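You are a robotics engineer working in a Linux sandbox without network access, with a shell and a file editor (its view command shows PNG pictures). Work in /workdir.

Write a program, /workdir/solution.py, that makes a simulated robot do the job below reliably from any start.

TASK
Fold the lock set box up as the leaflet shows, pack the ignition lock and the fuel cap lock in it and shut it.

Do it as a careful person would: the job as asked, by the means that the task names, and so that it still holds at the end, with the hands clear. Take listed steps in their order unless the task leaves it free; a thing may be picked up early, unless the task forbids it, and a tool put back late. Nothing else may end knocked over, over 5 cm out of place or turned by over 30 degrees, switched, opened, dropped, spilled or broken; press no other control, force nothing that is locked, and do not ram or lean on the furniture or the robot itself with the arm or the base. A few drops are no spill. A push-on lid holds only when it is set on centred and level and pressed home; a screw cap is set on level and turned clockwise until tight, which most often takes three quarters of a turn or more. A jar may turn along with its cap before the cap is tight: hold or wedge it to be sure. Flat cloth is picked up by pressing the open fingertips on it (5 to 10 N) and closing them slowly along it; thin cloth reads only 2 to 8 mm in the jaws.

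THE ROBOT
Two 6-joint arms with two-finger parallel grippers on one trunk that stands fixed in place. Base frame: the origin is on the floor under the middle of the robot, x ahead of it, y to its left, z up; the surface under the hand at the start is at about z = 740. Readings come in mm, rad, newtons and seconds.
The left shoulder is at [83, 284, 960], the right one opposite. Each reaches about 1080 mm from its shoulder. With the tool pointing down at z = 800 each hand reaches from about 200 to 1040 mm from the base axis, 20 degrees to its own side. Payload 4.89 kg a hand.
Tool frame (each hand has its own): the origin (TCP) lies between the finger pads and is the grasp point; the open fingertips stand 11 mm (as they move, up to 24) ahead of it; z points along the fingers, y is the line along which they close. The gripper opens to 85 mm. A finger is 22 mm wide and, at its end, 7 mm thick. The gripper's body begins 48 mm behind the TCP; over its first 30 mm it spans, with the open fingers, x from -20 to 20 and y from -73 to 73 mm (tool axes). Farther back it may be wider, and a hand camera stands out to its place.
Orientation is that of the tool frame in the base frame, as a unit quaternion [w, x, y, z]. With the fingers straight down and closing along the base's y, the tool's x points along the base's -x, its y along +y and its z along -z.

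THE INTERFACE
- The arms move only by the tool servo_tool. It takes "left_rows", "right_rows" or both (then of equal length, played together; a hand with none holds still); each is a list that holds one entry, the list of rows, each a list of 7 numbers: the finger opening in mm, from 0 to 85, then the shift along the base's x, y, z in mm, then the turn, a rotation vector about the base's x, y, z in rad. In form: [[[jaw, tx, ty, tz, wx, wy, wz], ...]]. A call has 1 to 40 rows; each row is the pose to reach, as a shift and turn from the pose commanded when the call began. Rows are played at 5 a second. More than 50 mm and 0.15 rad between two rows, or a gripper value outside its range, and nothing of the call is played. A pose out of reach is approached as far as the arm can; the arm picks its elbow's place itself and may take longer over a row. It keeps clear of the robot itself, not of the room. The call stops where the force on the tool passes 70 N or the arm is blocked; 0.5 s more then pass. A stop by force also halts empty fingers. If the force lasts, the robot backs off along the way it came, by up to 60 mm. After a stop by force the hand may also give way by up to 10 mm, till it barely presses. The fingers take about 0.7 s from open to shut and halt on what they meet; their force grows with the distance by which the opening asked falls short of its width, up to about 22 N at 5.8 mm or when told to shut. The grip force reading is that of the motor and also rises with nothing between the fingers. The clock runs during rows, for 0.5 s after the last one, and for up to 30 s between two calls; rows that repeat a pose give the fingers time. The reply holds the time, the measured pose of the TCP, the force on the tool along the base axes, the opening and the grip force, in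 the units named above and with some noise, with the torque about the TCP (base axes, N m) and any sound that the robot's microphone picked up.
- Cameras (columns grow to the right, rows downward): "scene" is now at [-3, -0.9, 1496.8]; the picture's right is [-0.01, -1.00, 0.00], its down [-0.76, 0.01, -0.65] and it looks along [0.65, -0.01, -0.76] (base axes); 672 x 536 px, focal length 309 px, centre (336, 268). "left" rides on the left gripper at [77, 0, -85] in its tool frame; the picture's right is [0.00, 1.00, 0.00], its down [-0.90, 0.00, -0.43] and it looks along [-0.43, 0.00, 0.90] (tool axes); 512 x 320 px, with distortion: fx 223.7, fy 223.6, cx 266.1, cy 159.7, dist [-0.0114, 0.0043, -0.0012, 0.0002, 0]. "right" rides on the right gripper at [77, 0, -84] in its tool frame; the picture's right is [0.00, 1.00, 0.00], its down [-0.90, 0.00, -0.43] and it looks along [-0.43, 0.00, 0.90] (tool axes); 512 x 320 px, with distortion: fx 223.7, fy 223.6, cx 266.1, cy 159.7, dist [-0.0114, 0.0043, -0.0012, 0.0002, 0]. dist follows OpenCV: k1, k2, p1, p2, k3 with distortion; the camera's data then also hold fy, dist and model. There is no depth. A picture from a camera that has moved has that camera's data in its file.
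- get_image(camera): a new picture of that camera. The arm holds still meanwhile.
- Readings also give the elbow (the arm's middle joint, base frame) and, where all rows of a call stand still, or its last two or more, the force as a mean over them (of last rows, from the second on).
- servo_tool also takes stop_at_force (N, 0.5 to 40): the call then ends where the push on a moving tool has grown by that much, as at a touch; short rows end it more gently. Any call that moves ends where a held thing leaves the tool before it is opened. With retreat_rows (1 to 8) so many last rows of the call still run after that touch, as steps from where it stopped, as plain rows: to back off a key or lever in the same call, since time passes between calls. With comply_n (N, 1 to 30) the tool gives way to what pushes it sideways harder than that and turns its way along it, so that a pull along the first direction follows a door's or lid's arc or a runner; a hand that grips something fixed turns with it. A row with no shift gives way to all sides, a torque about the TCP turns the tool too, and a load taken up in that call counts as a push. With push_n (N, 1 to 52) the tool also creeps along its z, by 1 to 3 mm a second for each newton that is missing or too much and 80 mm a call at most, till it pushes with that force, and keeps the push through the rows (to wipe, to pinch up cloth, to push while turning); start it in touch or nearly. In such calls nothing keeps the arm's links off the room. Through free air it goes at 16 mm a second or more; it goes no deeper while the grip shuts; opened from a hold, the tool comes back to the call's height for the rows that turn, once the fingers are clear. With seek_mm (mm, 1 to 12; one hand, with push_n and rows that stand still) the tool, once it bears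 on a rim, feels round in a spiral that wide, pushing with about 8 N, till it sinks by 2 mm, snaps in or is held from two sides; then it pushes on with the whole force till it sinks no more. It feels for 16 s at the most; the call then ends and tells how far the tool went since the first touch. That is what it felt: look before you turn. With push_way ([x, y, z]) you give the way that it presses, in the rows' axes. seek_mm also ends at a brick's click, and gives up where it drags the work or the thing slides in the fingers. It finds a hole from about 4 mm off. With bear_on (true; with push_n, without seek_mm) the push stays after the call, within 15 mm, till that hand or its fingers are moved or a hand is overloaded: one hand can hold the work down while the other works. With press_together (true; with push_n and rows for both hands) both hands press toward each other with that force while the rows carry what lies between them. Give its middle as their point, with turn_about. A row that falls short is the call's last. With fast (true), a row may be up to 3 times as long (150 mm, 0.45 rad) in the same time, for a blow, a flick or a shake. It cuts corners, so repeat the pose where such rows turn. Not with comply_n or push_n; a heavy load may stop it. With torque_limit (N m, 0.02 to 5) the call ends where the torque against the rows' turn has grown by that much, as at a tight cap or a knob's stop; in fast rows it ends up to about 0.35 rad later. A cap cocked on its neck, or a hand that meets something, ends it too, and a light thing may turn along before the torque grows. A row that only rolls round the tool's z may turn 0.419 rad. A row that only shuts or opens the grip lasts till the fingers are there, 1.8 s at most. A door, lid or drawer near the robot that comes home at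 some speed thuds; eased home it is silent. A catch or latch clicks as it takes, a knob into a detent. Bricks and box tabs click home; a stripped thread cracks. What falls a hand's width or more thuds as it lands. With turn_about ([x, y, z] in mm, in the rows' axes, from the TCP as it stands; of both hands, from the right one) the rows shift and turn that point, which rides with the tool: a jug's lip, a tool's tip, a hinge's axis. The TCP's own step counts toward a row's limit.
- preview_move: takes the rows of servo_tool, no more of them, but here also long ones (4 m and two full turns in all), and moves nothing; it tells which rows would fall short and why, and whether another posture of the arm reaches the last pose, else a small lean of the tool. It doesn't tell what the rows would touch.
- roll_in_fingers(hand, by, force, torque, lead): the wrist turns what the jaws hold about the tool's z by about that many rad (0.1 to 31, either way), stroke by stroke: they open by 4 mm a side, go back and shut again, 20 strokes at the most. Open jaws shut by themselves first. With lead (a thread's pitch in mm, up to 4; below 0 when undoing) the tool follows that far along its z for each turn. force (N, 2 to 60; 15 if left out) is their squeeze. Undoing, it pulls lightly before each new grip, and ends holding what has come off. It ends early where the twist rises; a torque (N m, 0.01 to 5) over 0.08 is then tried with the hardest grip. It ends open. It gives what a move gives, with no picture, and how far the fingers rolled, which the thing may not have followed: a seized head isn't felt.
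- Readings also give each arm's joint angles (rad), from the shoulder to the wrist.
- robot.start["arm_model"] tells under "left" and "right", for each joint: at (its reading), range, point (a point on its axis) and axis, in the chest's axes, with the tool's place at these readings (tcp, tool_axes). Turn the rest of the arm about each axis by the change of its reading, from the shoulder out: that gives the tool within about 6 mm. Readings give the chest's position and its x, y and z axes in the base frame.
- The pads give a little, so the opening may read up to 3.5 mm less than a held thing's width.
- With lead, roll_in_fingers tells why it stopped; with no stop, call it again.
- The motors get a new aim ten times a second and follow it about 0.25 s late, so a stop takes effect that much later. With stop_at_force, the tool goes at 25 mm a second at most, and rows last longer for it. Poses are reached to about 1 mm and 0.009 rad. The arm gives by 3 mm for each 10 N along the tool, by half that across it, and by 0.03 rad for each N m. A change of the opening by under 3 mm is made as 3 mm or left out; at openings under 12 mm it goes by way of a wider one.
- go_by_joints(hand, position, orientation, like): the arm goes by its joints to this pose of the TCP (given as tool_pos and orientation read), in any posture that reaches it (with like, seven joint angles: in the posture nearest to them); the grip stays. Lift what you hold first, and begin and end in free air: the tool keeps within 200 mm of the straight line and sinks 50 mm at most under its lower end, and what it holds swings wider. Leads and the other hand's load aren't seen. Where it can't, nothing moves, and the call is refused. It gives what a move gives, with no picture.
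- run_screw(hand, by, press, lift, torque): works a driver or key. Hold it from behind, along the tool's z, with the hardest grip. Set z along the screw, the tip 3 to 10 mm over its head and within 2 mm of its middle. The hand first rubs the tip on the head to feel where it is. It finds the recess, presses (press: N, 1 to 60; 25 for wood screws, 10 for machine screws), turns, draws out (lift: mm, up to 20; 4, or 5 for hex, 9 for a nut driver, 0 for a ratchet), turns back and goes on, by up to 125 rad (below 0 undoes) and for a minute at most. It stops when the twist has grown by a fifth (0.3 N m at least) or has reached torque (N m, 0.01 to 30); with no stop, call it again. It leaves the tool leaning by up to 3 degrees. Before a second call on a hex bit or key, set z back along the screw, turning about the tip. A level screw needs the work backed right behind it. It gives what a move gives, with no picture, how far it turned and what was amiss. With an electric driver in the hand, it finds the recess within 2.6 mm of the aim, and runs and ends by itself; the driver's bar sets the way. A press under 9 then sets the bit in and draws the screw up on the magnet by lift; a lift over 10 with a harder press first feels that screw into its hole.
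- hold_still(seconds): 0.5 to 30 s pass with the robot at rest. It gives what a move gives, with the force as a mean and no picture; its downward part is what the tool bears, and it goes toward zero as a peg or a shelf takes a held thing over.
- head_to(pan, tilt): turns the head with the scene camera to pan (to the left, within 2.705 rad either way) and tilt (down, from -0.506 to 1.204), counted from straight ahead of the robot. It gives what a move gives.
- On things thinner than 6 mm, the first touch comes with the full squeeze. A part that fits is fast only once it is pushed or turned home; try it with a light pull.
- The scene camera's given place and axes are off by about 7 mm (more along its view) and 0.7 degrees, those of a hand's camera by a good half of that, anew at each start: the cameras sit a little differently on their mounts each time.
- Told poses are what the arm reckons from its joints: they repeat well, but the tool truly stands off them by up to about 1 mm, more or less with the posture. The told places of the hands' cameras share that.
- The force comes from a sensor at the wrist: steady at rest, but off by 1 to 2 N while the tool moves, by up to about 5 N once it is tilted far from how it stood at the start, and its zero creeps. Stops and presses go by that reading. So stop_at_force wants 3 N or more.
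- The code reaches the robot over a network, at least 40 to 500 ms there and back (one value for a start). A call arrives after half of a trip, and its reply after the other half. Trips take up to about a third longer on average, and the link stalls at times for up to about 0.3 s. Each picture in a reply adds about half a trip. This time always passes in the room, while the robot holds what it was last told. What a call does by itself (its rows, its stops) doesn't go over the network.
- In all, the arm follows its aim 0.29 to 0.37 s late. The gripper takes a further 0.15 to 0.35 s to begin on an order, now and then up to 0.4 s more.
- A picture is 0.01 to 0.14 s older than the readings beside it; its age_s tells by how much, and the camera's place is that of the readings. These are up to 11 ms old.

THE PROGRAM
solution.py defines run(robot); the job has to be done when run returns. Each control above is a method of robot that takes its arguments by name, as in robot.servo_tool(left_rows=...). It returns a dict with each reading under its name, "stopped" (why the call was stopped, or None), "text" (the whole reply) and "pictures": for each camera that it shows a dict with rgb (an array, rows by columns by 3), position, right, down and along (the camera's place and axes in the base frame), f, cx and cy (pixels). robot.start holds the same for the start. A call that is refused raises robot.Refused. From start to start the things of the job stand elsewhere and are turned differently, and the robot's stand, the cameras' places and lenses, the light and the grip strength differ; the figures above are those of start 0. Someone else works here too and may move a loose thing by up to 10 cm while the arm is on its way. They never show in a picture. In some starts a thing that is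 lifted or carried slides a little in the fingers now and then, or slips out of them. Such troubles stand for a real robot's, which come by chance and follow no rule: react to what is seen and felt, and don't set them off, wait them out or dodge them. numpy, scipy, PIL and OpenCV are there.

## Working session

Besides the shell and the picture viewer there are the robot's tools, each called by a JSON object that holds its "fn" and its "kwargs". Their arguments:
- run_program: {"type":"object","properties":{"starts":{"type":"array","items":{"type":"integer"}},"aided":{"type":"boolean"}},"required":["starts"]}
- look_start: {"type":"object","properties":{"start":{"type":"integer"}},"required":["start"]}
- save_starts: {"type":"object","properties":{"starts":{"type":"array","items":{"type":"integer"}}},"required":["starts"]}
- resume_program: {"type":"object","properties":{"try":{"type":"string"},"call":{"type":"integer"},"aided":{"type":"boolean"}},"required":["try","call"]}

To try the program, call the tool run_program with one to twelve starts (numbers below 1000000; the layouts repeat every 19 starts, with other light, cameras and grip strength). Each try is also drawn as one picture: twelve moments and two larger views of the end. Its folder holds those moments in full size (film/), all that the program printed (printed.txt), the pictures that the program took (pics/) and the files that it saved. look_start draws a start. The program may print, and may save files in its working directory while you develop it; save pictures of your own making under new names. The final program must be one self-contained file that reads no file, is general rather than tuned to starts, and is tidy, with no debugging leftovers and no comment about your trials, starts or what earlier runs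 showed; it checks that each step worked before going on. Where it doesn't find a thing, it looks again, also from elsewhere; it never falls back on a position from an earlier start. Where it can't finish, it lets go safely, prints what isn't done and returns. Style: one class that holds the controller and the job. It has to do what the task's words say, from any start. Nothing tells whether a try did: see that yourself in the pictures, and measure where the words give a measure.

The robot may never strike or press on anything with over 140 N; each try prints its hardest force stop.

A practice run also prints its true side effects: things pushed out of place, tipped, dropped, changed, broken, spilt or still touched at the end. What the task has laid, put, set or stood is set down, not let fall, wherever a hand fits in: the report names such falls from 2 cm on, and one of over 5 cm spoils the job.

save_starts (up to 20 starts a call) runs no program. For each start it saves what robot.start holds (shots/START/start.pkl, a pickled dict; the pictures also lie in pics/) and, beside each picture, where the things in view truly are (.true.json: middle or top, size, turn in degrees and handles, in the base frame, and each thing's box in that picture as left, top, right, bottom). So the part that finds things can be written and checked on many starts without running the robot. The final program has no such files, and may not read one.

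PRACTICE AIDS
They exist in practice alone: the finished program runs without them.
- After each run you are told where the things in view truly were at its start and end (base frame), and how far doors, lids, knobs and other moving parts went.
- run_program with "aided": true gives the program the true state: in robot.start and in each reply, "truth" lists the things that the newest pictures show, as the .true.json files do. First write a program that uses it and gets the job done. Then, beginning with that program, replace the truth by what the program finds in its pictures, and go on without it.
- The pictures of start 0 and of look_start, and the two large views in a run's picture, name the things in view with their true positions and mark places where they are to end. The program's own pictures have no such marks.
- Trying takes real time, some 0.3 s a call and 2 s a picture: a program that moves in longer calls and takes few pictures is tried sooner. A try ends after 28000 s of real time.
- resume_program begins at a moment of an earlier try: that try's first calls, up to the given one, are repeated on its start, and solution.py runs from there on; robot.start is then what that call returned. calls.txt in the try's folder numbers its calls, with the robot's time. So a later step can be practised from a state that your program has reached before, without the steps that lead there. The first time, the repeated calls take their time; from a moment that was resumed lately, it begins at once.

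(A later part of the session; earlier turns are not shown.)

{"fn": "run_program", "kwargs": {"starts": [643427,414048,177160,92225], "aided": true}}

```text
start 643427: the program ran to its end; ended at 1844 s after 996 calls; force stops 0; side effects: set fuel was dropped, not set down; fuel cap lock was let fall 6 cm into its place; picture: runs/065_start643427/film.png
truly, at the start (base frame, mm): lock set box middle [788.0, 115.0, 741.0], turned 159.0 degrees; ignition lock middle [897.0, -140.0, 757.0], turned 26.0 degrees; lock set box inside top [787.0, 114.0, 743.0], turned 159.0 degrees; fuel cap lock middle [658.0, 448.0, 756.0], turned 36.0 degrees; lock set box right lid wing middle [623.0, -18.0, 741.0], turned to 0.0 degrees (shut 90.0, open 0.0); lock set box right front ear middle [715.0, 246.0, 741.0], turned to -0.0 degrees (shut 90.0, open 0.0); lock set box lid flap middle [691.0, -131.0, 741.0], turned to 0.0 degrees (shut 90.0, open 0.0); lock set box lid middle [722.0, -54.0, 741.0], turned to -0.0 degrees (shut 90.0, open 0.0); lock set box right back ear middle [646.0, 71.0, 741.0], turned to 0.0 degrees (shut 90.0, open 0.0); lock set box back wall middle [754.0, 28.0, 741.0], turned to -0.0 degrees (shut 90.0, open 0.0); lock set box right side middle [680.0, 157.0, 741.0], turned to 0.0 degrees (shut 90.0, open 0.0); lock set box inner wall middle [842.0, 253.0, 741.0], turned to 0.0 degrees (shut 90.0, open 0.0); lock set box wall top middle [832.0, 228.0, 741.0], turned to -0.0 degrees (shut 90.0, open 0.0); lock set box left lid wing middle [818.0, -95.0, 741.0], turned to 0.0 degrees (shut 90.0, open 0.0); lock set box front wall middle [822.0, 202.0, 741.0], turned to -0.0 degrees (shut 90.0, open 0.0)
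truly, at the end (base frame, mm): lock set box middle [713.0, 58.0, 741.0], turned 179.0 degrees
truly, parts that move: lock set box right lid wing turns from 90 (shut) to 0 (open) degrees: 0 at the start, 0 to 157 on the way, 93.2 at the end; lock set box right front ear turns from 90 (shut) to 0 (open) degrees: -0 at the start, -14.5 to 145.5 on the way, 89.6 at the end; lock set box lid flap turns from 90 (shut) to 0 (open) degrees: 0 at the start, 0 to 108.1 on the way, 87.8 at the end; lock set box lid turns from 90 (shut) to 0 (open) degrees: -0 at the start, -0.2 to 91.8 on the way, 91.7 at the end; lock set box right back ear turns from 90 (shut) to 0 (open) degrees: 0 at the start, -14.4 to 147.3 on the way, 89.4 at the end; lock set box back wall turns from 90 (shut) to 0 (open) degrees: -0 at the start, -0.9 to 87.4 on the way, 87.3 at the end; lock set box right side turns from 90 (shut) to 0 (open) degrees: 0 at the start, 0 to 141.5 on the way, 89.9 at the end; lock set box inner wall turns from 90 (shut) to 0 (open) degrees: 0 at the start, 0 to 123.3 on the way, 94.8 at the end
The ignition lock has slipped out of the fingers and has to be picked up again.

start 414048: the program ran to its end; ended at 1718 s after 935 calls; force stops 0; side effects: fuel cap lock was let fall 3 cm into its place; picture: runs/065_start414048/film.png
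truly, at the start (base frame, mm): lock set box middle [642.0, 36.0, 741.0], turned -38.0 degrees; ignition lock middle [626.0, -381.0, 757.0], turned 118.0 degrees; lock set box inside top [643.0, 37.0, 743.0], turned -38.0 degrees; fuel cap lock middle [712.0, 395.0, 756.0], turned 177.0 degrees; lock set box inner wall middle [550.0, -80.0, 741.0], turned to 0.0 degrees (shut 90.0, open 0.0); lock set box wall top middle [567.0, -59.0, 741.0], turned to -0.0 degrees (shut 90.0, open 0.0); lock set box front wall middle [584.0, -37.0, 741.0], turned to -0.0 degrees (shut 90.0, open 0.0); lock set box right front ear middle [674.0, -110.0, 741.0], turned to -0.0 degrees (shut 90.0, open 0.0); lock set box left lid wing middle [674.0, 245.0, 741.0], turned to 0.0 degrees (shut 90.0, open 0.0); lock set box left back ear middle [609.0, 180.0, 741.0], turned to 0.0 degrees (shut 90.0, open 0.0); lock set box left front ear middle [493.0, 33.0, 741.0], turned to -0.0 degrees (shut 90.0, open 0.0); lock set box lid middle [755.0, 178.0, 741.0], turned to -0.0 degrees (shut 90.0, open 0.0); lock set box lid flap middle [807.0, 243.0, 741.0], turned to 0.0 degrees (shut 90.0, open 0.0); lock set box right side middle [733.0, -36.0, 741.0], turned to 0.0 degrees (shut 90.0, open 0.0); lock set box back wall middle [700.0, 109.0, 741.0], turned to -0.0 degrees (shut 90.0, open 0.0); lock set box left side middle [551.0, 108.0, 741.0], turned to 0.0 degrees (shut 90.0, open 0.0)
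truly, at the end (base frame, mm): lock set box middle [615.0, -71.0, 741.0], turned -3.0 degrees; ignition lock middle [599.0, -62.0, 759.0], turned -135.0 degrees; lock set box inside top [615.0, -69.0, 743.0], turned -3.0 degrees; fuel cap lock middle [676.0, -109.0, 769.0], turned -27.0 degrees; lock set box lid flap middle [626.0, 187.0, 757.0], turned to 50.2 degrees (shut 90.0, open 0.0); lock set box right lid wing middle [708.0, 110.0, 759.0], turned to 95.2 degrees (shut 90.0, open 0.0); leaflet middle [1015.0, 70.0, 873.0], turned -94.0 degrees; lock set box lid middle [623.0, 110.0, 742.0], turned to -0.0 degrees (shut 90.0, open 0.0); lock set box left lid wing middle [537.0, 117.0, 759.0], turned to 94.7 degrees (shut 90.0, open 0.0); lock set box right back ear middle [683.0, -5.0, 766.0], turned to 84.5 degrees (shut 90.0, open 0.0); lock set box back wall middle [619.0, 23.0, 742.0], turned to 0.0 degrees (shut 90.0, open 0.0)
truly, parts that move: lock set box inner wall turns from 90 (shut) to 0 (open) degrees: 0 at the start, -0.1 to 122.6 on the way, 89.5 at the end; lock set box wall top turns from 90 (shut) to 0 (open) degrees: -0 at the start, -0 to 91.6 on the way, 89.7 at the end; lock set box front wall turns from 90 (shut) to 0 (open) degrees: -0 at the start, -0 to 90.6 on the way, 89.4 at the end; lock set box right front ear turns from 90 (shut) to 0 (open) degrees: -0 at the start, -17.9 to 146 on the way, 89.6 at the end; lock set box left lid wing turns from 90 (shut) to 0 (open) degrees: 0 at the start, 0 to 158.8 on the way, 94.7 at the end; lock set box left back ear turns from 90 (shut) to 0 (open) degrees: 0 at the start, -19.7 to 144.5 on the way, 83.2 at the end; lock set box left front ear turns from 90 (shut) to 0 (open) degrees: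 -0 at the start, -19.7 to 142.7 on the way, 89.6 at the end; lock set box lid turns from 90 (shut) to 0 (open) degrees: -0 at the start, -0.4 to 0.1 on the way, -0 at the end
The ignition lock has slipped out of the fingers and has to be picked up again.

start 177160: the program ran to its end; ended at 1500 s after 780 calls; force stops 0; side effects: set fuel was dropped, not set down; fuel cap lock was let fall 7 cm into its place; picture: runs/065_start177160/film.png
truly, at the start (base frame, mm): lock set box middle [634.0, 33.0, 741.0], turned -155.0 degrees; ignition lock middle [613.0, -323.0, 757.0], turned -116.0 degrees; lock set box inside top [634.0, 31.0, 743.0], turned -155.0 degrees; fuel cap lock middle [769.0, 421.0, 756.0], turned -151.0 degrees; lock set box right lid wing middle [617.0, -179.0, 741.0], turned to 0.0 degrees (shut 90.0, open 0.0); lock set box right back ear middle [568.0, -100.0, 741.0], turned to 0.0 degrees (shut 90.0, open 0.0); lock set box right side middle [529.0, -17.0, 741.0], turned to 0.0 degrees (shut 90.0, open 0.0); lock set box lid middle [711.0, -132.0, 741.0], turned to -0.0 degrees (shut 90.0, open 0.0); lock set box back wall middle [673.0, -52.0, 741.0], turned to -0.0 degrees (shut 90.0, open 0.0); lock set box lid flap middle [746.0, -207.0, 741.0], turned to 0.0 degrees (shut 90.0, open 0.0); lock set box left front ear middle [698.0, 168.0, 741.0], turned to -0.0 degrees (shut 90.0, open 0.0); lock set box inner wall middle [571.0, 166.0, 741.0], turned to 0.0 degrees (shut 90.0, open 0.0); lock set box right front ear middle [489.0, 69.0, 741.0], turned to -0.0 degrees (shut 90.0, open 0.0); lock set box wall top middle [582.0, 142.0, 741.0], turned to -0.0 degrees (shut 90.0, open 0.0); lock set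 box front wall middle [594.0, 117.0, 741.0], turned to -0.0 degrees (shut 90.0, open 0.0); lock set box left lid wing middle [807.0, -90.0, 741.0], turned to 0.0 degrees (shut 90.0, open 0.0)
truly, at the end (base frame, mm): lock set box middle [607.0, 53.0, 741.0], turned 176.0 degrees; ignition lock middle [585.0, 55.0, 759.0], turned 126.0 degrees; lock set box inside top [607.0, 52.0, 743.0], turned 176.0 degrees; fuel cap lock middle [638.0, 51.0, 759.0], turned 174.0 degrees; sealed carton middle [1070.0, -376.0, 837.0], turned -91.0 degrees; lock set box lid flap middle [590.0, -204.0, 757.0], turned to 50.7 degrees (shut 90.0, open 0.0); lock set box left lid wing middle [679.0, -136.0, 759.0], turned to 96.6 degrees (shut 90.0, open 0.0); sealed carton middle [1070.0, -370.0, 772.0], turned -86.0 degrees; lock set box lid middle [595.0, -127.0, 742.0], turned to -0.0 degrees (shut 90.0, open 0.0); lock set box right lid wing middle [509.0, -124.0, 759.0], turned to 94.7 degrees (shut 90.0, open 0.0); lock set box left back ear middle [667.0, -20.0, 766.0], turned to 83.0 degrees (shut 90.0, open 0.0); lock set box back wall middle [601.0, -40.0, 741.0], turned to 0.0 degrees (shut 90.0, open 0.0)
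truly, parts that move: lock set box right lid wing turns from 90 (shut) to 0 (open) degrees: 0 at the start, 0 to 158.8 on the way, 94.7 at the end; lock set box right back ear turns from 90 (shut) to 0 (open) degrees: 0 at the start, -17.9 to 145.6 on the way, 83.8 at the end; lock set box right side turns from 90 (shut) to 0 (open) degrees: 0 at the start, 0 to 142.5 on the way, 89.2 at the end; lock set box lid turns from 90 (shut) to 0 (open) degrees: -0 at the start, -0.4 to 0.1 on the way, -0 at the end; lock set box back wall turns from 90 (shut) to 0 (open) degrees: -0 at the start, -1.1 to 0.3 on the way, 0 at the end; lock set box lid flap turns from 90 (shut) to 0 (open) degrees: 0 at the start, 0 to 102.9 on the way, 50.7 at the end; lock set box left front ear turns from 90 (shut) to 0 (open) degrees: -0 at the start, -16.9 to 145.4 on the way, 89.6 at the end; lock set box inner wall turns from 90 (shut) to 0 (open) degrees: 0 at the start, -0.1 to 122.5 on the way, 88.5 at the end

start 92225: the program ran to its end; ended at 2000 s after 1103 calls; force stops 0; side effects: set fuel was dropped, not set down; fuel cap lock was let fall 6 cm into its place; picture: runs/065_start92225/film.png
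truly, at the start (base frame, mm): lock set box middle [680.0, 32.0, 741.0], turned 157.0 degrees; ignition lock middle [635.0, -294.0, 757.0], turned -173.0 degrees; lock set box inside top [680.0, 30.0, 743.0], turned 157.0 degrees; fuel cap lock middle [589.0, 468.0, 756.0], turned -130.0 degrees; lock set box lid flap middle [575.0, -211.0, 741.0], turned to 0.0 degrees (shut 90.0, open 0.0); lock set box right lid wing middle [511.0, -95.0, 741.0], turned to 0.0 degrees (shut 90.0, open 0.0); lock set box lid middle [608.0, -134.0, 741.0], turned to -0.0 degrees (shut 90.0, open 0.0); lock set box back wall middle [643.0, -54.0, 741.0], turned to -0.0 degrees (shut 90.0, open 0.0); lock set box right back ear middle [538.0, -7.0, 741.0], turned to 0.0 degrees (shut 90.0, open 0.0); lock set box left lid wing middle [704.0, -179.0, 741.0], turned to 0.0 degrees (shut 90.0, open 0.0); lock set box right front ear middle [612.0, 165.0, 741.0], turned to -0.0 degrees (shut 90.0, open 0.0); lock set box left back ear middle [750.0, -99.0, 741.0], turned to 0.0 degrees (shut 90.0, open 0.0); lock set box right side middle [574.0, 78.0, 741.0], turned to 0.0 degrees (shut 90.0, open 0.0); lock set box inner wall middle [739.0, 167.0, 741.0], turned to 0.0 degrees (shut 90.0, open 0.0); lock set box wall top middle [728.0, 143.0, 741.0], turned to -0.0 degrees (shut 90.0, open 0.0); lock set box front wall middle [717.0, 118.0, 741.0], turned to -0.0 degrees (shut 90.0, open 0.0)
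truly, at the end (base frame, mm): 
truly, parts that move: lock set box lid flap turns from 90 (shut) to 0 (open) degrees: 0 at the start, 0 to 110 on the way, 88 at the end; lock set box right lid wing turns from 90 (shut) to 0 (open) degrees: 0 at the start, 0 to 159.8 on the way, 95.3 at the end; lock set box lid turns from 90 (shut) to 0 (open) degrees: -0 at the start, -0.2 to 92.1 on the way, 92.1 at the end; lock set box back wall turns from 90 (shut) to 0 (open) degrees: -0 at the start, -1.1 to 90.5 on the way, 89.3 at the end; lock set box right back ear turns from 90 (shut) to 0 (open) degrees: 0 at the start, -19.6 to 143.4 on the way, 89.5 at the end; lock set box left lid wing turns from 90 (shut) to 0 (open) degrees: 0 at the start, 0 to 160.4 on the way, 95.7 at the end; lock set box right front ear turns from 90 (shut) to 0 (open) degrees: -0 at the start, -19.6 to 146.3 on the way, 89.6 at the end; lock set box left back ear turns from 90 (shut) to 0 (open) degrees: 0 at the start, -14 to 144.3 on the way, 89.5 at the end
```

```bash
cd /workdir; for d in runs/065_*; do echo "== $d"; cat $d/trials.txt; done
```

```text
== runs/065_start177160
0 ign wall True call 226 + 24 ([30, 10, 19], 124) pushes 0 -> ok [([-27, 6, 19], 124)] [ 613.   86. -180.]
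1 ign wall True call 278 + 38 ([3, -102, 16], 124) pushes 0 -> ok [([-28, 4, 19], 124)] [ 612.   75. -179.]
2 ign in True call 344 + 24 ([-21, -5, 19], 124) pushes 0 -> ok [([-23, 10, 19], 124)] [ 612.   76. -179.]
3 ign wall True call 396 + 38 ([-35, -37, 19], 124) pushes 0 -> ok [([-26, 4, 19], 124)] [ 608.   77. -178.]
4 fue wall True call 462 + 56 ([24, -93, 26], 69) pushes 1 -> ok [([-28, 0, 19], 124), ([49, -3, 19], 0)] [ 607.   52. -184.]
5 fue in True call 546 + 44 ([42, -15, 19], 0) pushes 0 -> ok [([-27, 5, 19], 124), ([45, 2, 19], 0)] [ 607.   52. -184.]
6 fue wall True call 618 + 59 ([27, 27, 19], 180) pushes 0 -> ok [([-29, 7, 19], 135), ([48, 2, 19], 180)] [ 607.   53. -184.]
7 fue tray True call 709 + 71 ([31, 0, 19], 180) pushes 0 -> the fuel cap lock is nowhere to be seen [([-23, -1, 19], 135), ([31, 0, 19], 180)] [ 607.   53. -184.]
== runs/065_start414048
0 ign wall True call 218 + 24 ([-12, 12, 19], 124) pushes 0 -> ok [([-22, 10, 19], 124)] [610. -72.  -1.]
1 ign wall True call 270 + 79 ([39, -93, 16], 164) pushes 0 -> ok [([-32, 5, 19], 165)] [610. -62.  -1.]
2 ign in True call 377 + 38 ([54, 2, 19], 165) pushes 0 -> ok [([-24, 12, 19], 124)] [611. -62.  -1.]
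3 ign wall True call 443 + 24 ([-38, 22, 19], 124) pushes 0 -> ok [([-22, 11, 19], 124)] [611. -62.  -0.]
4 fue wall True call 495 + 44 ([52, 14, 19], 180) pushes 0 -> ok [([-20, 11, 19], 124), ([45, 2, 19], 180)] [611. -62.  -0.]
5 fue in True call 567 + 81 ([41, -28, 19], 180) pushes 0 -> ok [([-22, 0, 19], 135), ([45, 2, 19], 180)] [611. -63.  -1.]
6 fue wall True call 676 + 44 ([50, -8, 19], 0) pushes 0 -> ok [([-21, 10, 19], 124), ([46, 2, 19], 0)] [611. -63.  -1.]
7 fue tray True call 752 + 44 ([42, 8, 19], 0) pushes 0 -> ok [([-22, 11, 19], 124), ([46, 2, 19], 0)] [611. -63.  -1.]
8 fue wall True call 824 + 111 ([57, -27, 32], 90) pushes 1 -> the fuel cap lock is nowhere to be seen [([-18, 8, 19], 135), ([61, -36, 29], 70)] [616. -71.  -2.]
== runs/065_start643427
0 ign wall True call 244 + 23 ([52, -100, 35], 30) pushes 0 -> ok [([-34, -1, 20], 0)] [709.  50. 177.]
1 ign wall True call 295 + 23 ([31, -6, 20], 0) pushes 0 -> ok [([-29, 3, 20], 0)] [709.  52. 177.]
2 ign in True call 346 + 23 ([35, -8, 20], 0) pushes 0 -> ok [([-30, 4, 20], 0)] [709.  52. 177.]
3 ign wall True call 397 + 24 ([-34, -197, 16], 124) pushes 0 -> ok [([-26, 15, 19], 135)] [709.  52. 177.]
4 fue wall True call 449 + 81 ([62, -36, 27], 47) pushes 2 -> ok [([-33, 13, 19], 135), ([47, 2, 19], 0)] [711.  57. 179.]
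5 fue in True call 558 + 89 ([62, 31, 19], 180) pushes 0 -> ok [([-21, 1, 19], 135), ([47, 1, 19], 180)] [710.  57. 179.]
6 fue wall True call 675 + 86 ([23, -12, 27], 61) pushes 2 -> ok [([-22, 15, 19], 124), ([49, 1, 19], 0)] [710.  58. 179.]
7 fue tray True call 794 + 68 ([35, -32, 27], 61) pushes 2 -> ok [([-25, 6, 19], 124), ([46, 2, 19], 0)] [711.  56. 179.]
8 fue wall True call 890 + 44 ([35, -155, 16], 180) pushes 0 -> ok [([-20, 12, 19], 124), ([46, 1, 19], 180)] [711.  56. 179.]
shut
== runs/065_start92225
0 ign wall True call 244 + 39 ([47, -21, 35], 24) pushes 0 -> ok [([47, -21, 35], 24)] [ 612.   66. -180.]
1 ign wall False call 349 + 39 ([47, -21, 35], 24) pushes 0 -> ok [([47, -21, 35], 24)] [ 612.   66. -180.]
2 ign in False call 454 + 39 ([47, -21, 35], 24) pushes 0 -> ok [([47, -21, 35], 24)] [ 612.   66. -180.]
3 ign wall False call 559 + 39 ([47, -21, 35], 24) pushes 0 -> ok [([47, -21, 35], 24)] [ 612.   66. -180.]
4 fue wall True call 626 + 59 ([64, -154, 16], 180) pushes 0 -> ok [([48, -15, 34], 22), ([-52, 3, 19], 180)] [ 612.   65. -180.]
5 fue in True call 713 + 76 ([62, -21, 21], 170) pushes 0 -> ok [([-33, 0, 20], 0), ([47, 2, 19], 180)] [ 618.   67. -182.]
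6 fue wall True call 817 + 43 ([42, -156, 16], 0) pushes 0 -> ok [([-32, 1, 20], 0), ([45, 1, 19], 0)] [ 618.   67. -182.]
7 fue tray True call 892 + 88 ([53, -25, 27], 61) pushes 3 -> ok [([-31, 1, 20], 0), ([46, 3, 19], 0)] [ 618.   67. -182.]
8 fue wall True call 1008 + 59 ([26, 5, 19], 180) pushes 0 -> ok [([-34, 4, 20], 0), ([45, 3, 19], 180)] [ 618.   67. -182.]
shut
```

```bash
cd /workdir && ls && ls runs | tail -8 && wc -l src/* && cat mk
```

```text
__pycache__
dev
lg
mk
pics
runs
rx
shots
sl
sm
solution.py
src
start0
v
064_start177160
064_start414048
064_start643427
064_start92225
065_start177160
065_start414048
065_start643427
065_start92225
  117 src/1_head.py
  176 src/2_motion.py
  179 src/3_model.py
  185 src/4_see.py
  125 src/5_place.py
  213 src/6_fold.py
  267 src/7_locks.py
  149 src/8_shut.py
 1411 total
#!/bin/bash
cd /workdir; if [ "$1" = final ]; then cat src/[0-9]*.py > solution.py; else cat src/[0-9]*.py dev/devlog.py $1 > solution.py; fi; python3 -m py_compile solution.py && wc -l solution.py
```

```bash
cd /workdir && cat src/7_locks.py
```

```text
    # ------------------------------------------------------------------ handling the locks

    def see_locks(self, pic, near):
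        """The locks round a point that lie wholly in a hand's picture, clear of its open fingers, by name."""
        grid = np.stack(np.meshgrid(*[np.arange(-190, 190, 1.25)] * 2, indexing="ij"), -1) + near
        top, box, pixels = self.top_view(pic, grid, 17)
        last_row = np.where(abs(pixels[..., 0] - pic["cx"]) < 58, 275, 182)
        clear = (top.max(-1) > 0) & (pixels[..., 1] < last_row) & (grid[..., 0] > self.table_edge + 5)
        mask = ndimage.binary_opening(self.foreign(top, box) | ~clear, iterations=2)
        # Chrome that mirrors the card leaves gaps in a lock.
        mask |= box & ndimage.binary_closing(mask & clear, iterations=3)
        # The cap lies round its blue keyhole, and a ring round that parts it from whatever it touches.
        bare = []
        for keyhole in self.blobs(clear & (top @ [-1.0, 0.0, 1.0] > 0.12 * top.sum(-1) + 15), grid, 40):
            away = np.linalg.norm(grid - keyhole["middle"], axis=-1)
            bare = (grid - keyhole["middle"])[~mask & (abs(away - 18) < 3)]
            mask = (mask | (away < 24)) & (abs(away - 35) > 1.5)

        def locks_in(mask):
            labels = ndimage.label(mask | ~clear)[0]
            blobs = self.blobs((labels > 0) & ~np.isin(labels, labels[~clear]), grid, 1000)
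            for blob in sorted(blobs, key=lambda blob: -np.linalg.norm(blob["middle"] - near)):
                around = grid[mask & clear & (np.linalg.norm(grid - blob["middle"], axis=-1) < 90)]
                blob["others"] = around[cdist(around, blob["points"][::5]).min(1) > 5]
                if 74 < blob["length"] < 130 and blob["breadth"] < 70:
                    yield dict(blob, name="ignition lock", facing=None)
                elif 42 < blob["length"] <= 74:
                    yield dict(blob, name="fuel cap lock", facing=self.facing(blob, bare))

        # Where both locks run together and the cap lies face down, the ring goes round the spot where a disc fits.
        locks = list(locks_in(mask))
        radius = np.hypot(*np.mgrid[-32:33, -32:33]) * 1.25
        disc, ring = radius < 26.5, abs(radius - 35) < 5
        cover = cv2.filter2D(np.float32(mask & clear & box), -1, np.float32(disc / disc.sum() - ring / ring.sum()))
        if not locks and cover.max() > 0.7:
            away = np.linalg.norm(grid - grid.reshape(-1, 2)[cover.argmax()], axis=-1)
            locks = locks_in(mask & (abs(away - 32) > 1.5))
        return {lock["name"]: lock for lock in locks}

    @staticmethod
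    def facing(cap, bare):
        """The azimuth that a cap on edge faces, or None if it lies flat. `bare` holds the ways from its
        keyhole to the points round it where none of the cap shows."""
        if len(bare) > 90:
            return np.degrees(np.arctan2(*bare.sum(0)[::-1]))
        return cap["heading"] + 90 if cap["breadth"] < 46 else None

    def examine(self, near, names):
        """Looks down on a point with the nearer hand. Gives the nearest of these locks that it sees there."""
        hand = self.hand_for(near)
        for _ in range(3):
            seen = self.see_locks(self.look_down(hand, near, 270), near)
            lock = min((seen[name] for name in names if name in seen), default=None,
                       key=lambda lock: np.linalg.norm(lock["middle"] - near))
            if lock is None or np.linalg.norm(lock["middle"] - near) < 30:
                break
            near = lock["middle"]
        return lock and dict(lock, hand=hand)

    def find_lock(self, name, hints):
        """Looks for a lock at the hinted places, where the head sees loose things, and all round the box."""
        for head in HEAD_POSES:
            self.map_table(self.look_round(*head))
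            loose = sorted(self.loose, key=lambda blob: abs(blob["length"] - 2 * LOCKS[name]["radius"]))
            places = hints + [blob["middle"] for blob in loose]
            if head == HEAD_POSES[-1]:
                places += list(self.in_base([(a, b) for a in (-70, 150) for b in (-330, -130, 60, 250, 440)], self.box))
            for place in places:
                lock = self.examine(place, [name])
                if lock:
                    return lock
        raise RuntimeError(f"the {name} is nowhere to be seen")

    def room_at(self, points, lock):
        """How far points are from the box, the furniture and all loose things but this lock."""
        room = self.on_map(self.floor_room, points)
        for blob in self.loose:
            if np.linalg.norm(blob["middle"] - lock["middle"]) > 35:
                room = np.minimum(room, np.linalg.norm(points - blob["middle"], axis=-1) - blob["length"] / 2)
        return room

    @staticmethod
    def carrying_pose(lock, point, height, spin=0, jaw=0):
        """The pose with the fingertips, were they shut on the lock, `height` over a point of the table."""
        matrix = turn(Z, spin) @ lock["axes"]
        tip = np.array([*point, TABLE_Z + height])
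        return tip - matrix[:, 2] * finger_length(LOCKS[lock["name"]]["width"]), matrix, jaw

    def holds(self, hand):
        return self.aim[hand][2] == 0 and self.opening(hand) > 18

    def pointing_pose(self, lock, point, height, way, jaw=0):
        """The pose with the fingertips `height` over a point of the table, their sides toward the azimuth `way`."""
        matrix = self.reach_lean(lock["hand"], lock["middle"]) @ tool(180 + wrap(way, 180))
        return np.array([*point, TABLE_Z + height]) - matrix[:, 2] * finger_length(jaw), matrix, jaw

    def push_flat(self, lock):
        """Pushes over a cap that has come to stand on edge, where it would prop the lid up. False if there is no
        call for that, or every way has been tried."""
        if lock["facing"] is None or not self.swerves:
            return False
        hand, way = lock["hand"], lock["facing"] + self.swerves.pop(0)
        points = lock["middle"] + np.outer([36, 36, 36, 4, -10, -24], [cos(way), sin(way)])
        first = 50 if self.room_at(points[0], lock) < 25 else 41
        poses = [self.pointing_pose(lock, point, height, way, 14)
                 for point, height in zip(points, (115, 70, first, first, 39, 37))]
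        self.go(hand, *poses[:2])
        self.go(hand, *poses[2:], step=5, stop_at_force=6)
        self.go(hand, self.lifted(hand, 110))
        return True

    def walls(self):
        """Points of the table over which parts of the box stand up, and the point under the robot."""
        points = [np.zeros(3)] + [self.edges[name][0] @ matrix.T + shift for name, (matrix, shift)
                                  in self.panel_frames(self.box, self.angles).items() if self.angles.get(name)]
        top = [self.in_base(self.edges["tray"][0], self.box)] if self.angles else []
        return np.vstack([np.vstack(points)[:, :2]] + top)

    def drag_clear(self, lock):
        """Draws a lock away from what leaves the fingers no room, with the shut fingertips on it or behind it."""
        hand, things = lock["hand"], np.vstack([self.walls(), lock["others"]])
        if cdist([lock["middle"]], things).min() > 60:
            return
        way = max(range(0, 360, 15), key=lambda way: cdist(
            lock["points"][::20] + [25 * cos(way), 25 * sin(way)], things).min())
        step = np.array([cos(way), sin(way)])
        starts = lock["middle"] + np.outer(np.arange(15, -25, -3), step)
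        start = starts[int(np.cumprod(cdist(starts[1:], things).min(1) > 15).sum())]
        self.go(hand, *[self.pointing_pose(lock, start, height, way) for height in (115, 66)])
        self.go(hand, self.pointing_pose(lock, start, 14, way), step=4, stop_at_force=5)
        height = self.tip(hand)[2] - 2
        self.go(hand, self.pointing_pose(lock, start, height, way))
        self.go(hand, self.pointing_pose(lock, start + 30 * step, height, way), step=4, stop_at_force=10)
        self.go(hand, self.lifted(hand, 110))

    def choose_grip(self, lock):
        """The azimuth and opening that leave the fingers most room. None if they would meet a wall of the box."""
        walls, width, grips = self.walls(), LOCKS[lock["name"]]["width"], []
        azimuths = [180 + wrap(lock["heading"], 180)] if lock["name"] == "ignition lock" else range(90, 271, 15)
        for azimuth, jaw in itertools.product(azimuths, (width + 24, width + 16, width + 9)):
            swept = np.array(list(itertools.product((-9, -3, 3, 9), np.arange(jaw / 2 + 10, 0, -5))))
            swept = lock["middle"] + np.vstack([swept, -swept]) @ turn(Z, azimuth)[:2, :2].T
            if cdist(swept, walls).min() > 4:
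                room = min(cdist(swept, np.vstack([walls, lock["others"]])).min(), 12)
                grips.append((room + jaw / 3 - abs(azimuth - 180) / 100, azimuth, jaw))
        return max(grips)[1:] if grips else None

    def grasp(self, lock):
        """Takes hold of a lock that still lies where it was seen. True if it is then in the hand."""
        hand, middle, grip = lock["hand"], lock["middle"], self.choose_grip(lock)
        if grip is None:
            self.drag_clear(lock)
            return False
        lock["azimuth"], jaw = grip
        lock["axes"] = self.reach_lean(hand, middle) @ tool(lock["azimuth"])

        def over(height, jaw):
            return self.carrying_pose(lock, middle, height, jaw=jaw)

        self.go(hand, over(115, 85), over(62, 85), over(62, 85), over(62, 85))
        again = self.see_locks(self.picture(hand), middle).get(lock["name"])
        if not again or np.linalg.norm(again["middle"] - middle) > 16:
            self.go(hand, over(115, 85))
            return False
        self.go(hand, over(62, jaw))
        if not self.go(hand, over(8, jaw), step=5, stop_at_force=6):
            self.go(hand, over(115, jaw))
            self.drag_clear(lock)
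            return False
        self.go(hand, over(8, 0))
        self.wait(0.5)
        if not self.holds(hand):
            self.shift(hand, jaw=jaw)
            self.go(hand, over(115, jaw))
        return self.holds(hand)

    def carry(self, lock, goal, spin):
        """Carries a lock to over the goal, turning it by `spin`, no higher than what is in the way asks for."""
        start = np.array(self.in_base(self.tip(lock["hand"]), self.box))
        share = np.linspace(0, 1, int(max(np.linalg.norm(goal - start) / 25, abs(spin) / 7)) + 3)
        points = start + np.outer(share, goal - start)
        high = ndimage.binary_dilation(self.room_at(points, lock) < LOCKS[lock["name"]]["radius"] + 15)
        heights = np.where(high, 74 if self.angles else 56, 24)
        poses = [self.carrying_pose(lock, point, height, spin * t) for point, height, t in zip(points, heights, share)]
        return self.go(lock["hand"], *poses, step=28, holding=True) and self.holds(lock["hand"])

    def lower(self, hand):
        """Lowers what the hand holds until it bears on something. Gives the height of the fingertips then."""
        for _ in range(3):
            height = self.tip(hand)[2]
            self.shift(hand, (0, 0, 3 - height), step=4, stop_at_force=4.5, holding=True)
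            if not self.holds(hand) or self.tip(hand)[2] < 16 or self.tip(hand)[2] > height - 2:
                break
        return self.tip(hand)[2]

    def transfer(self, lock, goal, spin=0):
        """Takes a grasped lock to the goal and sets it down. False if it left the fingers or the place was taken."""
        hand = lock["hand"]
        arrived = self.carry(lock, goal, spin)
        if arrived and self.lower(hand) > 34 and self.holds(hand):
            arrived, lock["axes"] = False, self.aim[hand][1]
            if self.carry(lock, lock["middle"], -spin):
                self.lower(hand)
        elif not arrived and self.holds(hand):
            self.lower(hand)
        arrived = arrived and self.holds(hand)
        if self.holds(hand):
            self.release(hand)
        else:
            print(f"The {lock['name']} has slipped out of the fingers and has to be picked up again.")
        self.go(hand, self.lifted(hand, 110))
        return arrived

    def park(self, blob, room):
        """Moves a lock to the nearest free spot that is out of the blank's way."""
        lock = self.examine(blob["middle"], LOCKS)
        if lock is None or np.linalg.norm(lock["middle"] - blob["middle"]) > 40:
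            return
        shoulder = self.shoulders[lock["hand"]]
        spare = np.min([room - 45, self.room_at(MAP, lock) - 50, MAP[..., 0] - self.table_edge - 40,
                        860 - np.linalg.norm(MAP - shoulder, axis=-1), MAP[..., 1] * np.sign(shoulder[1])], axis=0)
        spare = np.minimum(spare - LOCKS[lock["name"]]["radius"], 0)
        spot = MAP.reshape(-1, 2)[np.argmax(20 * spare - np.linalg.norm(MAP - lock["middle"], axis=-1))]
        if not self.push_flat(lock) and self.grasp(lock):
            self.transfer(lock, spot)

    def in_tray(self, lock):
        axes, origin = self.box_axes(self.box)
        a, b = ((lock["points"] - origin[:2]) @ axes[:2, :2]).T
        return abs(a).max() < 102 and -76 < b.min() and b.max() < 78

    def place_in_tray(self, name, others):
        """The first of a lock's places in the tray that the other lock leaves free."""
        places = self.in_base(LOCKS[name]["places"], self.box)
        room = [min([np.linalg.norm(other["points"] - place, axis=1).min() for other in others] + [33])
                for place in places]
        return places[np.argmax(room)]

    def pack_locks(self):
        """Goes on until both locks are seen lying flat in the tray. One that has slipped into it is set down
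        properly if the fingers get round it."""
        settled, misses = set(), dict.fromkeys(LOCKS, 0)
        for _ in range(20):
            seen = {}
            for pic in sorted(self.inspect(), key=lambda pic: pic["name"] == self.front_hand):
                seen.update(self.see_locks(pic, self.in_base((0, 50), self.box)))
            inside = {name: lock for name, lock in seen.items() if self.in_tray(lock)}
            settled &= set(inside)
            name = next((name for name in LOCKS if name not in settled or inside[name]["facing"] is not None), None)
            if name is None:
                return
            lock = self.find_lock(name, [seen[name]["middle"]] if name in seen else [])
            if self.push_flat(lock):
                continue
            if name in settled:
                return
            goal = self.place_in_tray(name, [inside[other] for other in inside if other != name])
            if self.grasp(lock):
                azimuth = 180 + self.mirror * wrap(LOCKS[name]["azimuth"] - 180) + wrap(self.box[2], 180)
                if self.transfer(lock, goal, azimuth - lock["azimuth"]):
                    settled.add(name)
            elif name in inside:
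                misses[name] += 1
                if misses[name] > 2:
                    settled.add(name)
        raise RuntimeError(f"the {name} could not be put in the tray")
```

```bash
cd /workdir && cat dev/show.py dev/t17.py && cat runs/065_start92225/trials.txt && cat runs/065_start177160/trials.txt | tail -5
```

```text
from h import *
ims=[]
for a in sys.argv[1:]:
    run,lo,hi=a.split(':'); S=[x for x in shots(glob.glob('/workdir/runs/'+run)[0]) if int(lo)<=x['n']<=int(hi) and x['cam']!='scene' and ('examine' in x['where'] or 'grasp' in x['where'])]
    for x in S[:3]:
        im=np.array(Image.open(x['f']).convert('RGB'))[:260,66:466].copy(); cv2.putText(im,f"{run[-6:]} {x['n']}",(2,14),0,.5,(255,255,0),1); ims.append(im)
grid(ims,4)
exec(open('/workdir/dev/t9.py').read().split("if __name__")[0])
ims=[]; B=LockSetPacker.blobs; M=[]
def blobs(mask,grid_,area):
    if area==1000: M.append(mask)
    return B(mask,grid_,area)
LockSetPacker.blobs=staticmethod(blobs)
for a in sys.argv[1:]:
    run,ns=a.split(':'); run=glob.glob('/workdir/runs/'+run)[0]; S=shots(run); K=gains(run,0); G.clear(); [st([x],K) for x in S[:3]]
    for n in ns.split(','):
        sh=next(x for x in S if x['n']==int(n)); s,(p,)=st([sh],K)
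        c=s.in_base((0,50),s.box) if 'look_at_box' in sh['where'] else np.array(sh['locks']['fuel cap lock']['centre'][:2])
        M.clear(); f=s.see_locks(p,c); g=np.stack(np.meshgrid(*[np.arange(-190,190,1.25)]*2,indexing='ij'),-1)+c
        top=np.uint8(np.clip(s.top_view(p,g,17)[0],0,255)).copy()
        for m,col in zip(M,((255,0,0),(0,0,255))): top[m&~ndimage.binary_erosion(m)]=col
        im=cv2.resize(top[40:-40,40:-40],None,fx=1.75,fy=1.75,interpolation=cv2.INTER_NEAREST); cv2.putText(im,f"{run[-6:]} {n} {[k[:3] for k in f]}",(2,14),0,.5,(255,255,0),1); ims.append(im)
        print(n,{k[:3]:(round(v['length']),round(v['breadth']),v['facing'],s.in_tray(v),s.choose_grip(v)) for k,v in f.items()})
grid(ims,4)
0 ign wall True call 244 + 39 ([47, -21, 35], 24) pushes 0 -> ok [([47, -21, 35], 24)] [ 612.   66. -180.]
1 ign wall False call 349 + 39 ([47, -21, 35], 24) pushes 0 -> ok [([47, -21, 35], 24)] [ 612.   66. -180.]
2 ign in False call 454 + 39 ([47, -21, 35], 24) pushes 0 -> ok [([47, -21, 35], 24)] [ 612.   66. -180.]
3 ign wall False call 559 + 39 ([47, -21, 35], 24) pushes 0 -> ok [([47, -21, 35], 24)] [ 612.   66. -180.]
4 fue wall True call 626 + 59 ([64, -154, 16], 180) pushes 0 -> ok [([48, -15, 34], 22), ([-52, 3, 19], 180)] [ 612.   65. -180.]
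5 fue in True call 713 + 76 ([62, -21, 21], 170) pushes 0 -> ok [([-33, 0, 20], 0), ([47, 2, 19], 180)] [ 618.   67. -182.]
6 fue wall True call 817 + 43 ([42, -156, 16], 0) pushes 0 -> ok [([-32, 1, 20], 0), ([45, 1, 19], 0)] [ 618.   67. -182.]
7 fue tray True call 892 + 88 ([53, -25, 27], 61) pushes 3 -> ok [([-31, 1, 20], 0), ([46, 3, 19], 0)] [ 618.   67. -182.]
8 fue wall True call 1008 + 59 ([26, 5, 19], 180) pushes 0 -> ok [([-34, 4, 20], 0), ([45, 3, 19], 180)] [ 618.   67. -182.]
shut
3 ign wall True call 396 + 38 ([-35, -37, 19], 124) pushes 0 -> ok [([-26, 4, 19], 124)] [ 608.   77. -178.]
4 fue wall True call 462 + 56 ([24, -93, 26], 69) pushes 1 -> ok [([-28, 0, 19], 124), ([49, -3, 19], 0)] [ 607.   52. -184.]
5 fue in True call 546 + 44 ([42, -15, 19], 0) pushes 0 -> ok [([-27, 5, 19], 124), ([45, 2, 19], 0)] [ 607.   52. -184.]
6 fue wall True call 618 + 59 ([27, 27, 19], 180) pushes 0 -> ok [([-29, 7, 19], 135), ([48, 2, 19], 180)] [ 607.   53. -184.]
7 fue tray True call 709 + 71 ([31, 0, 19], 180) pushes 0 -> the fuel cap lock is nowhere to be seen [([-23, -1, 19], 135), ([31, 0, 19], 180)] [ 607.   53. -184.]
```

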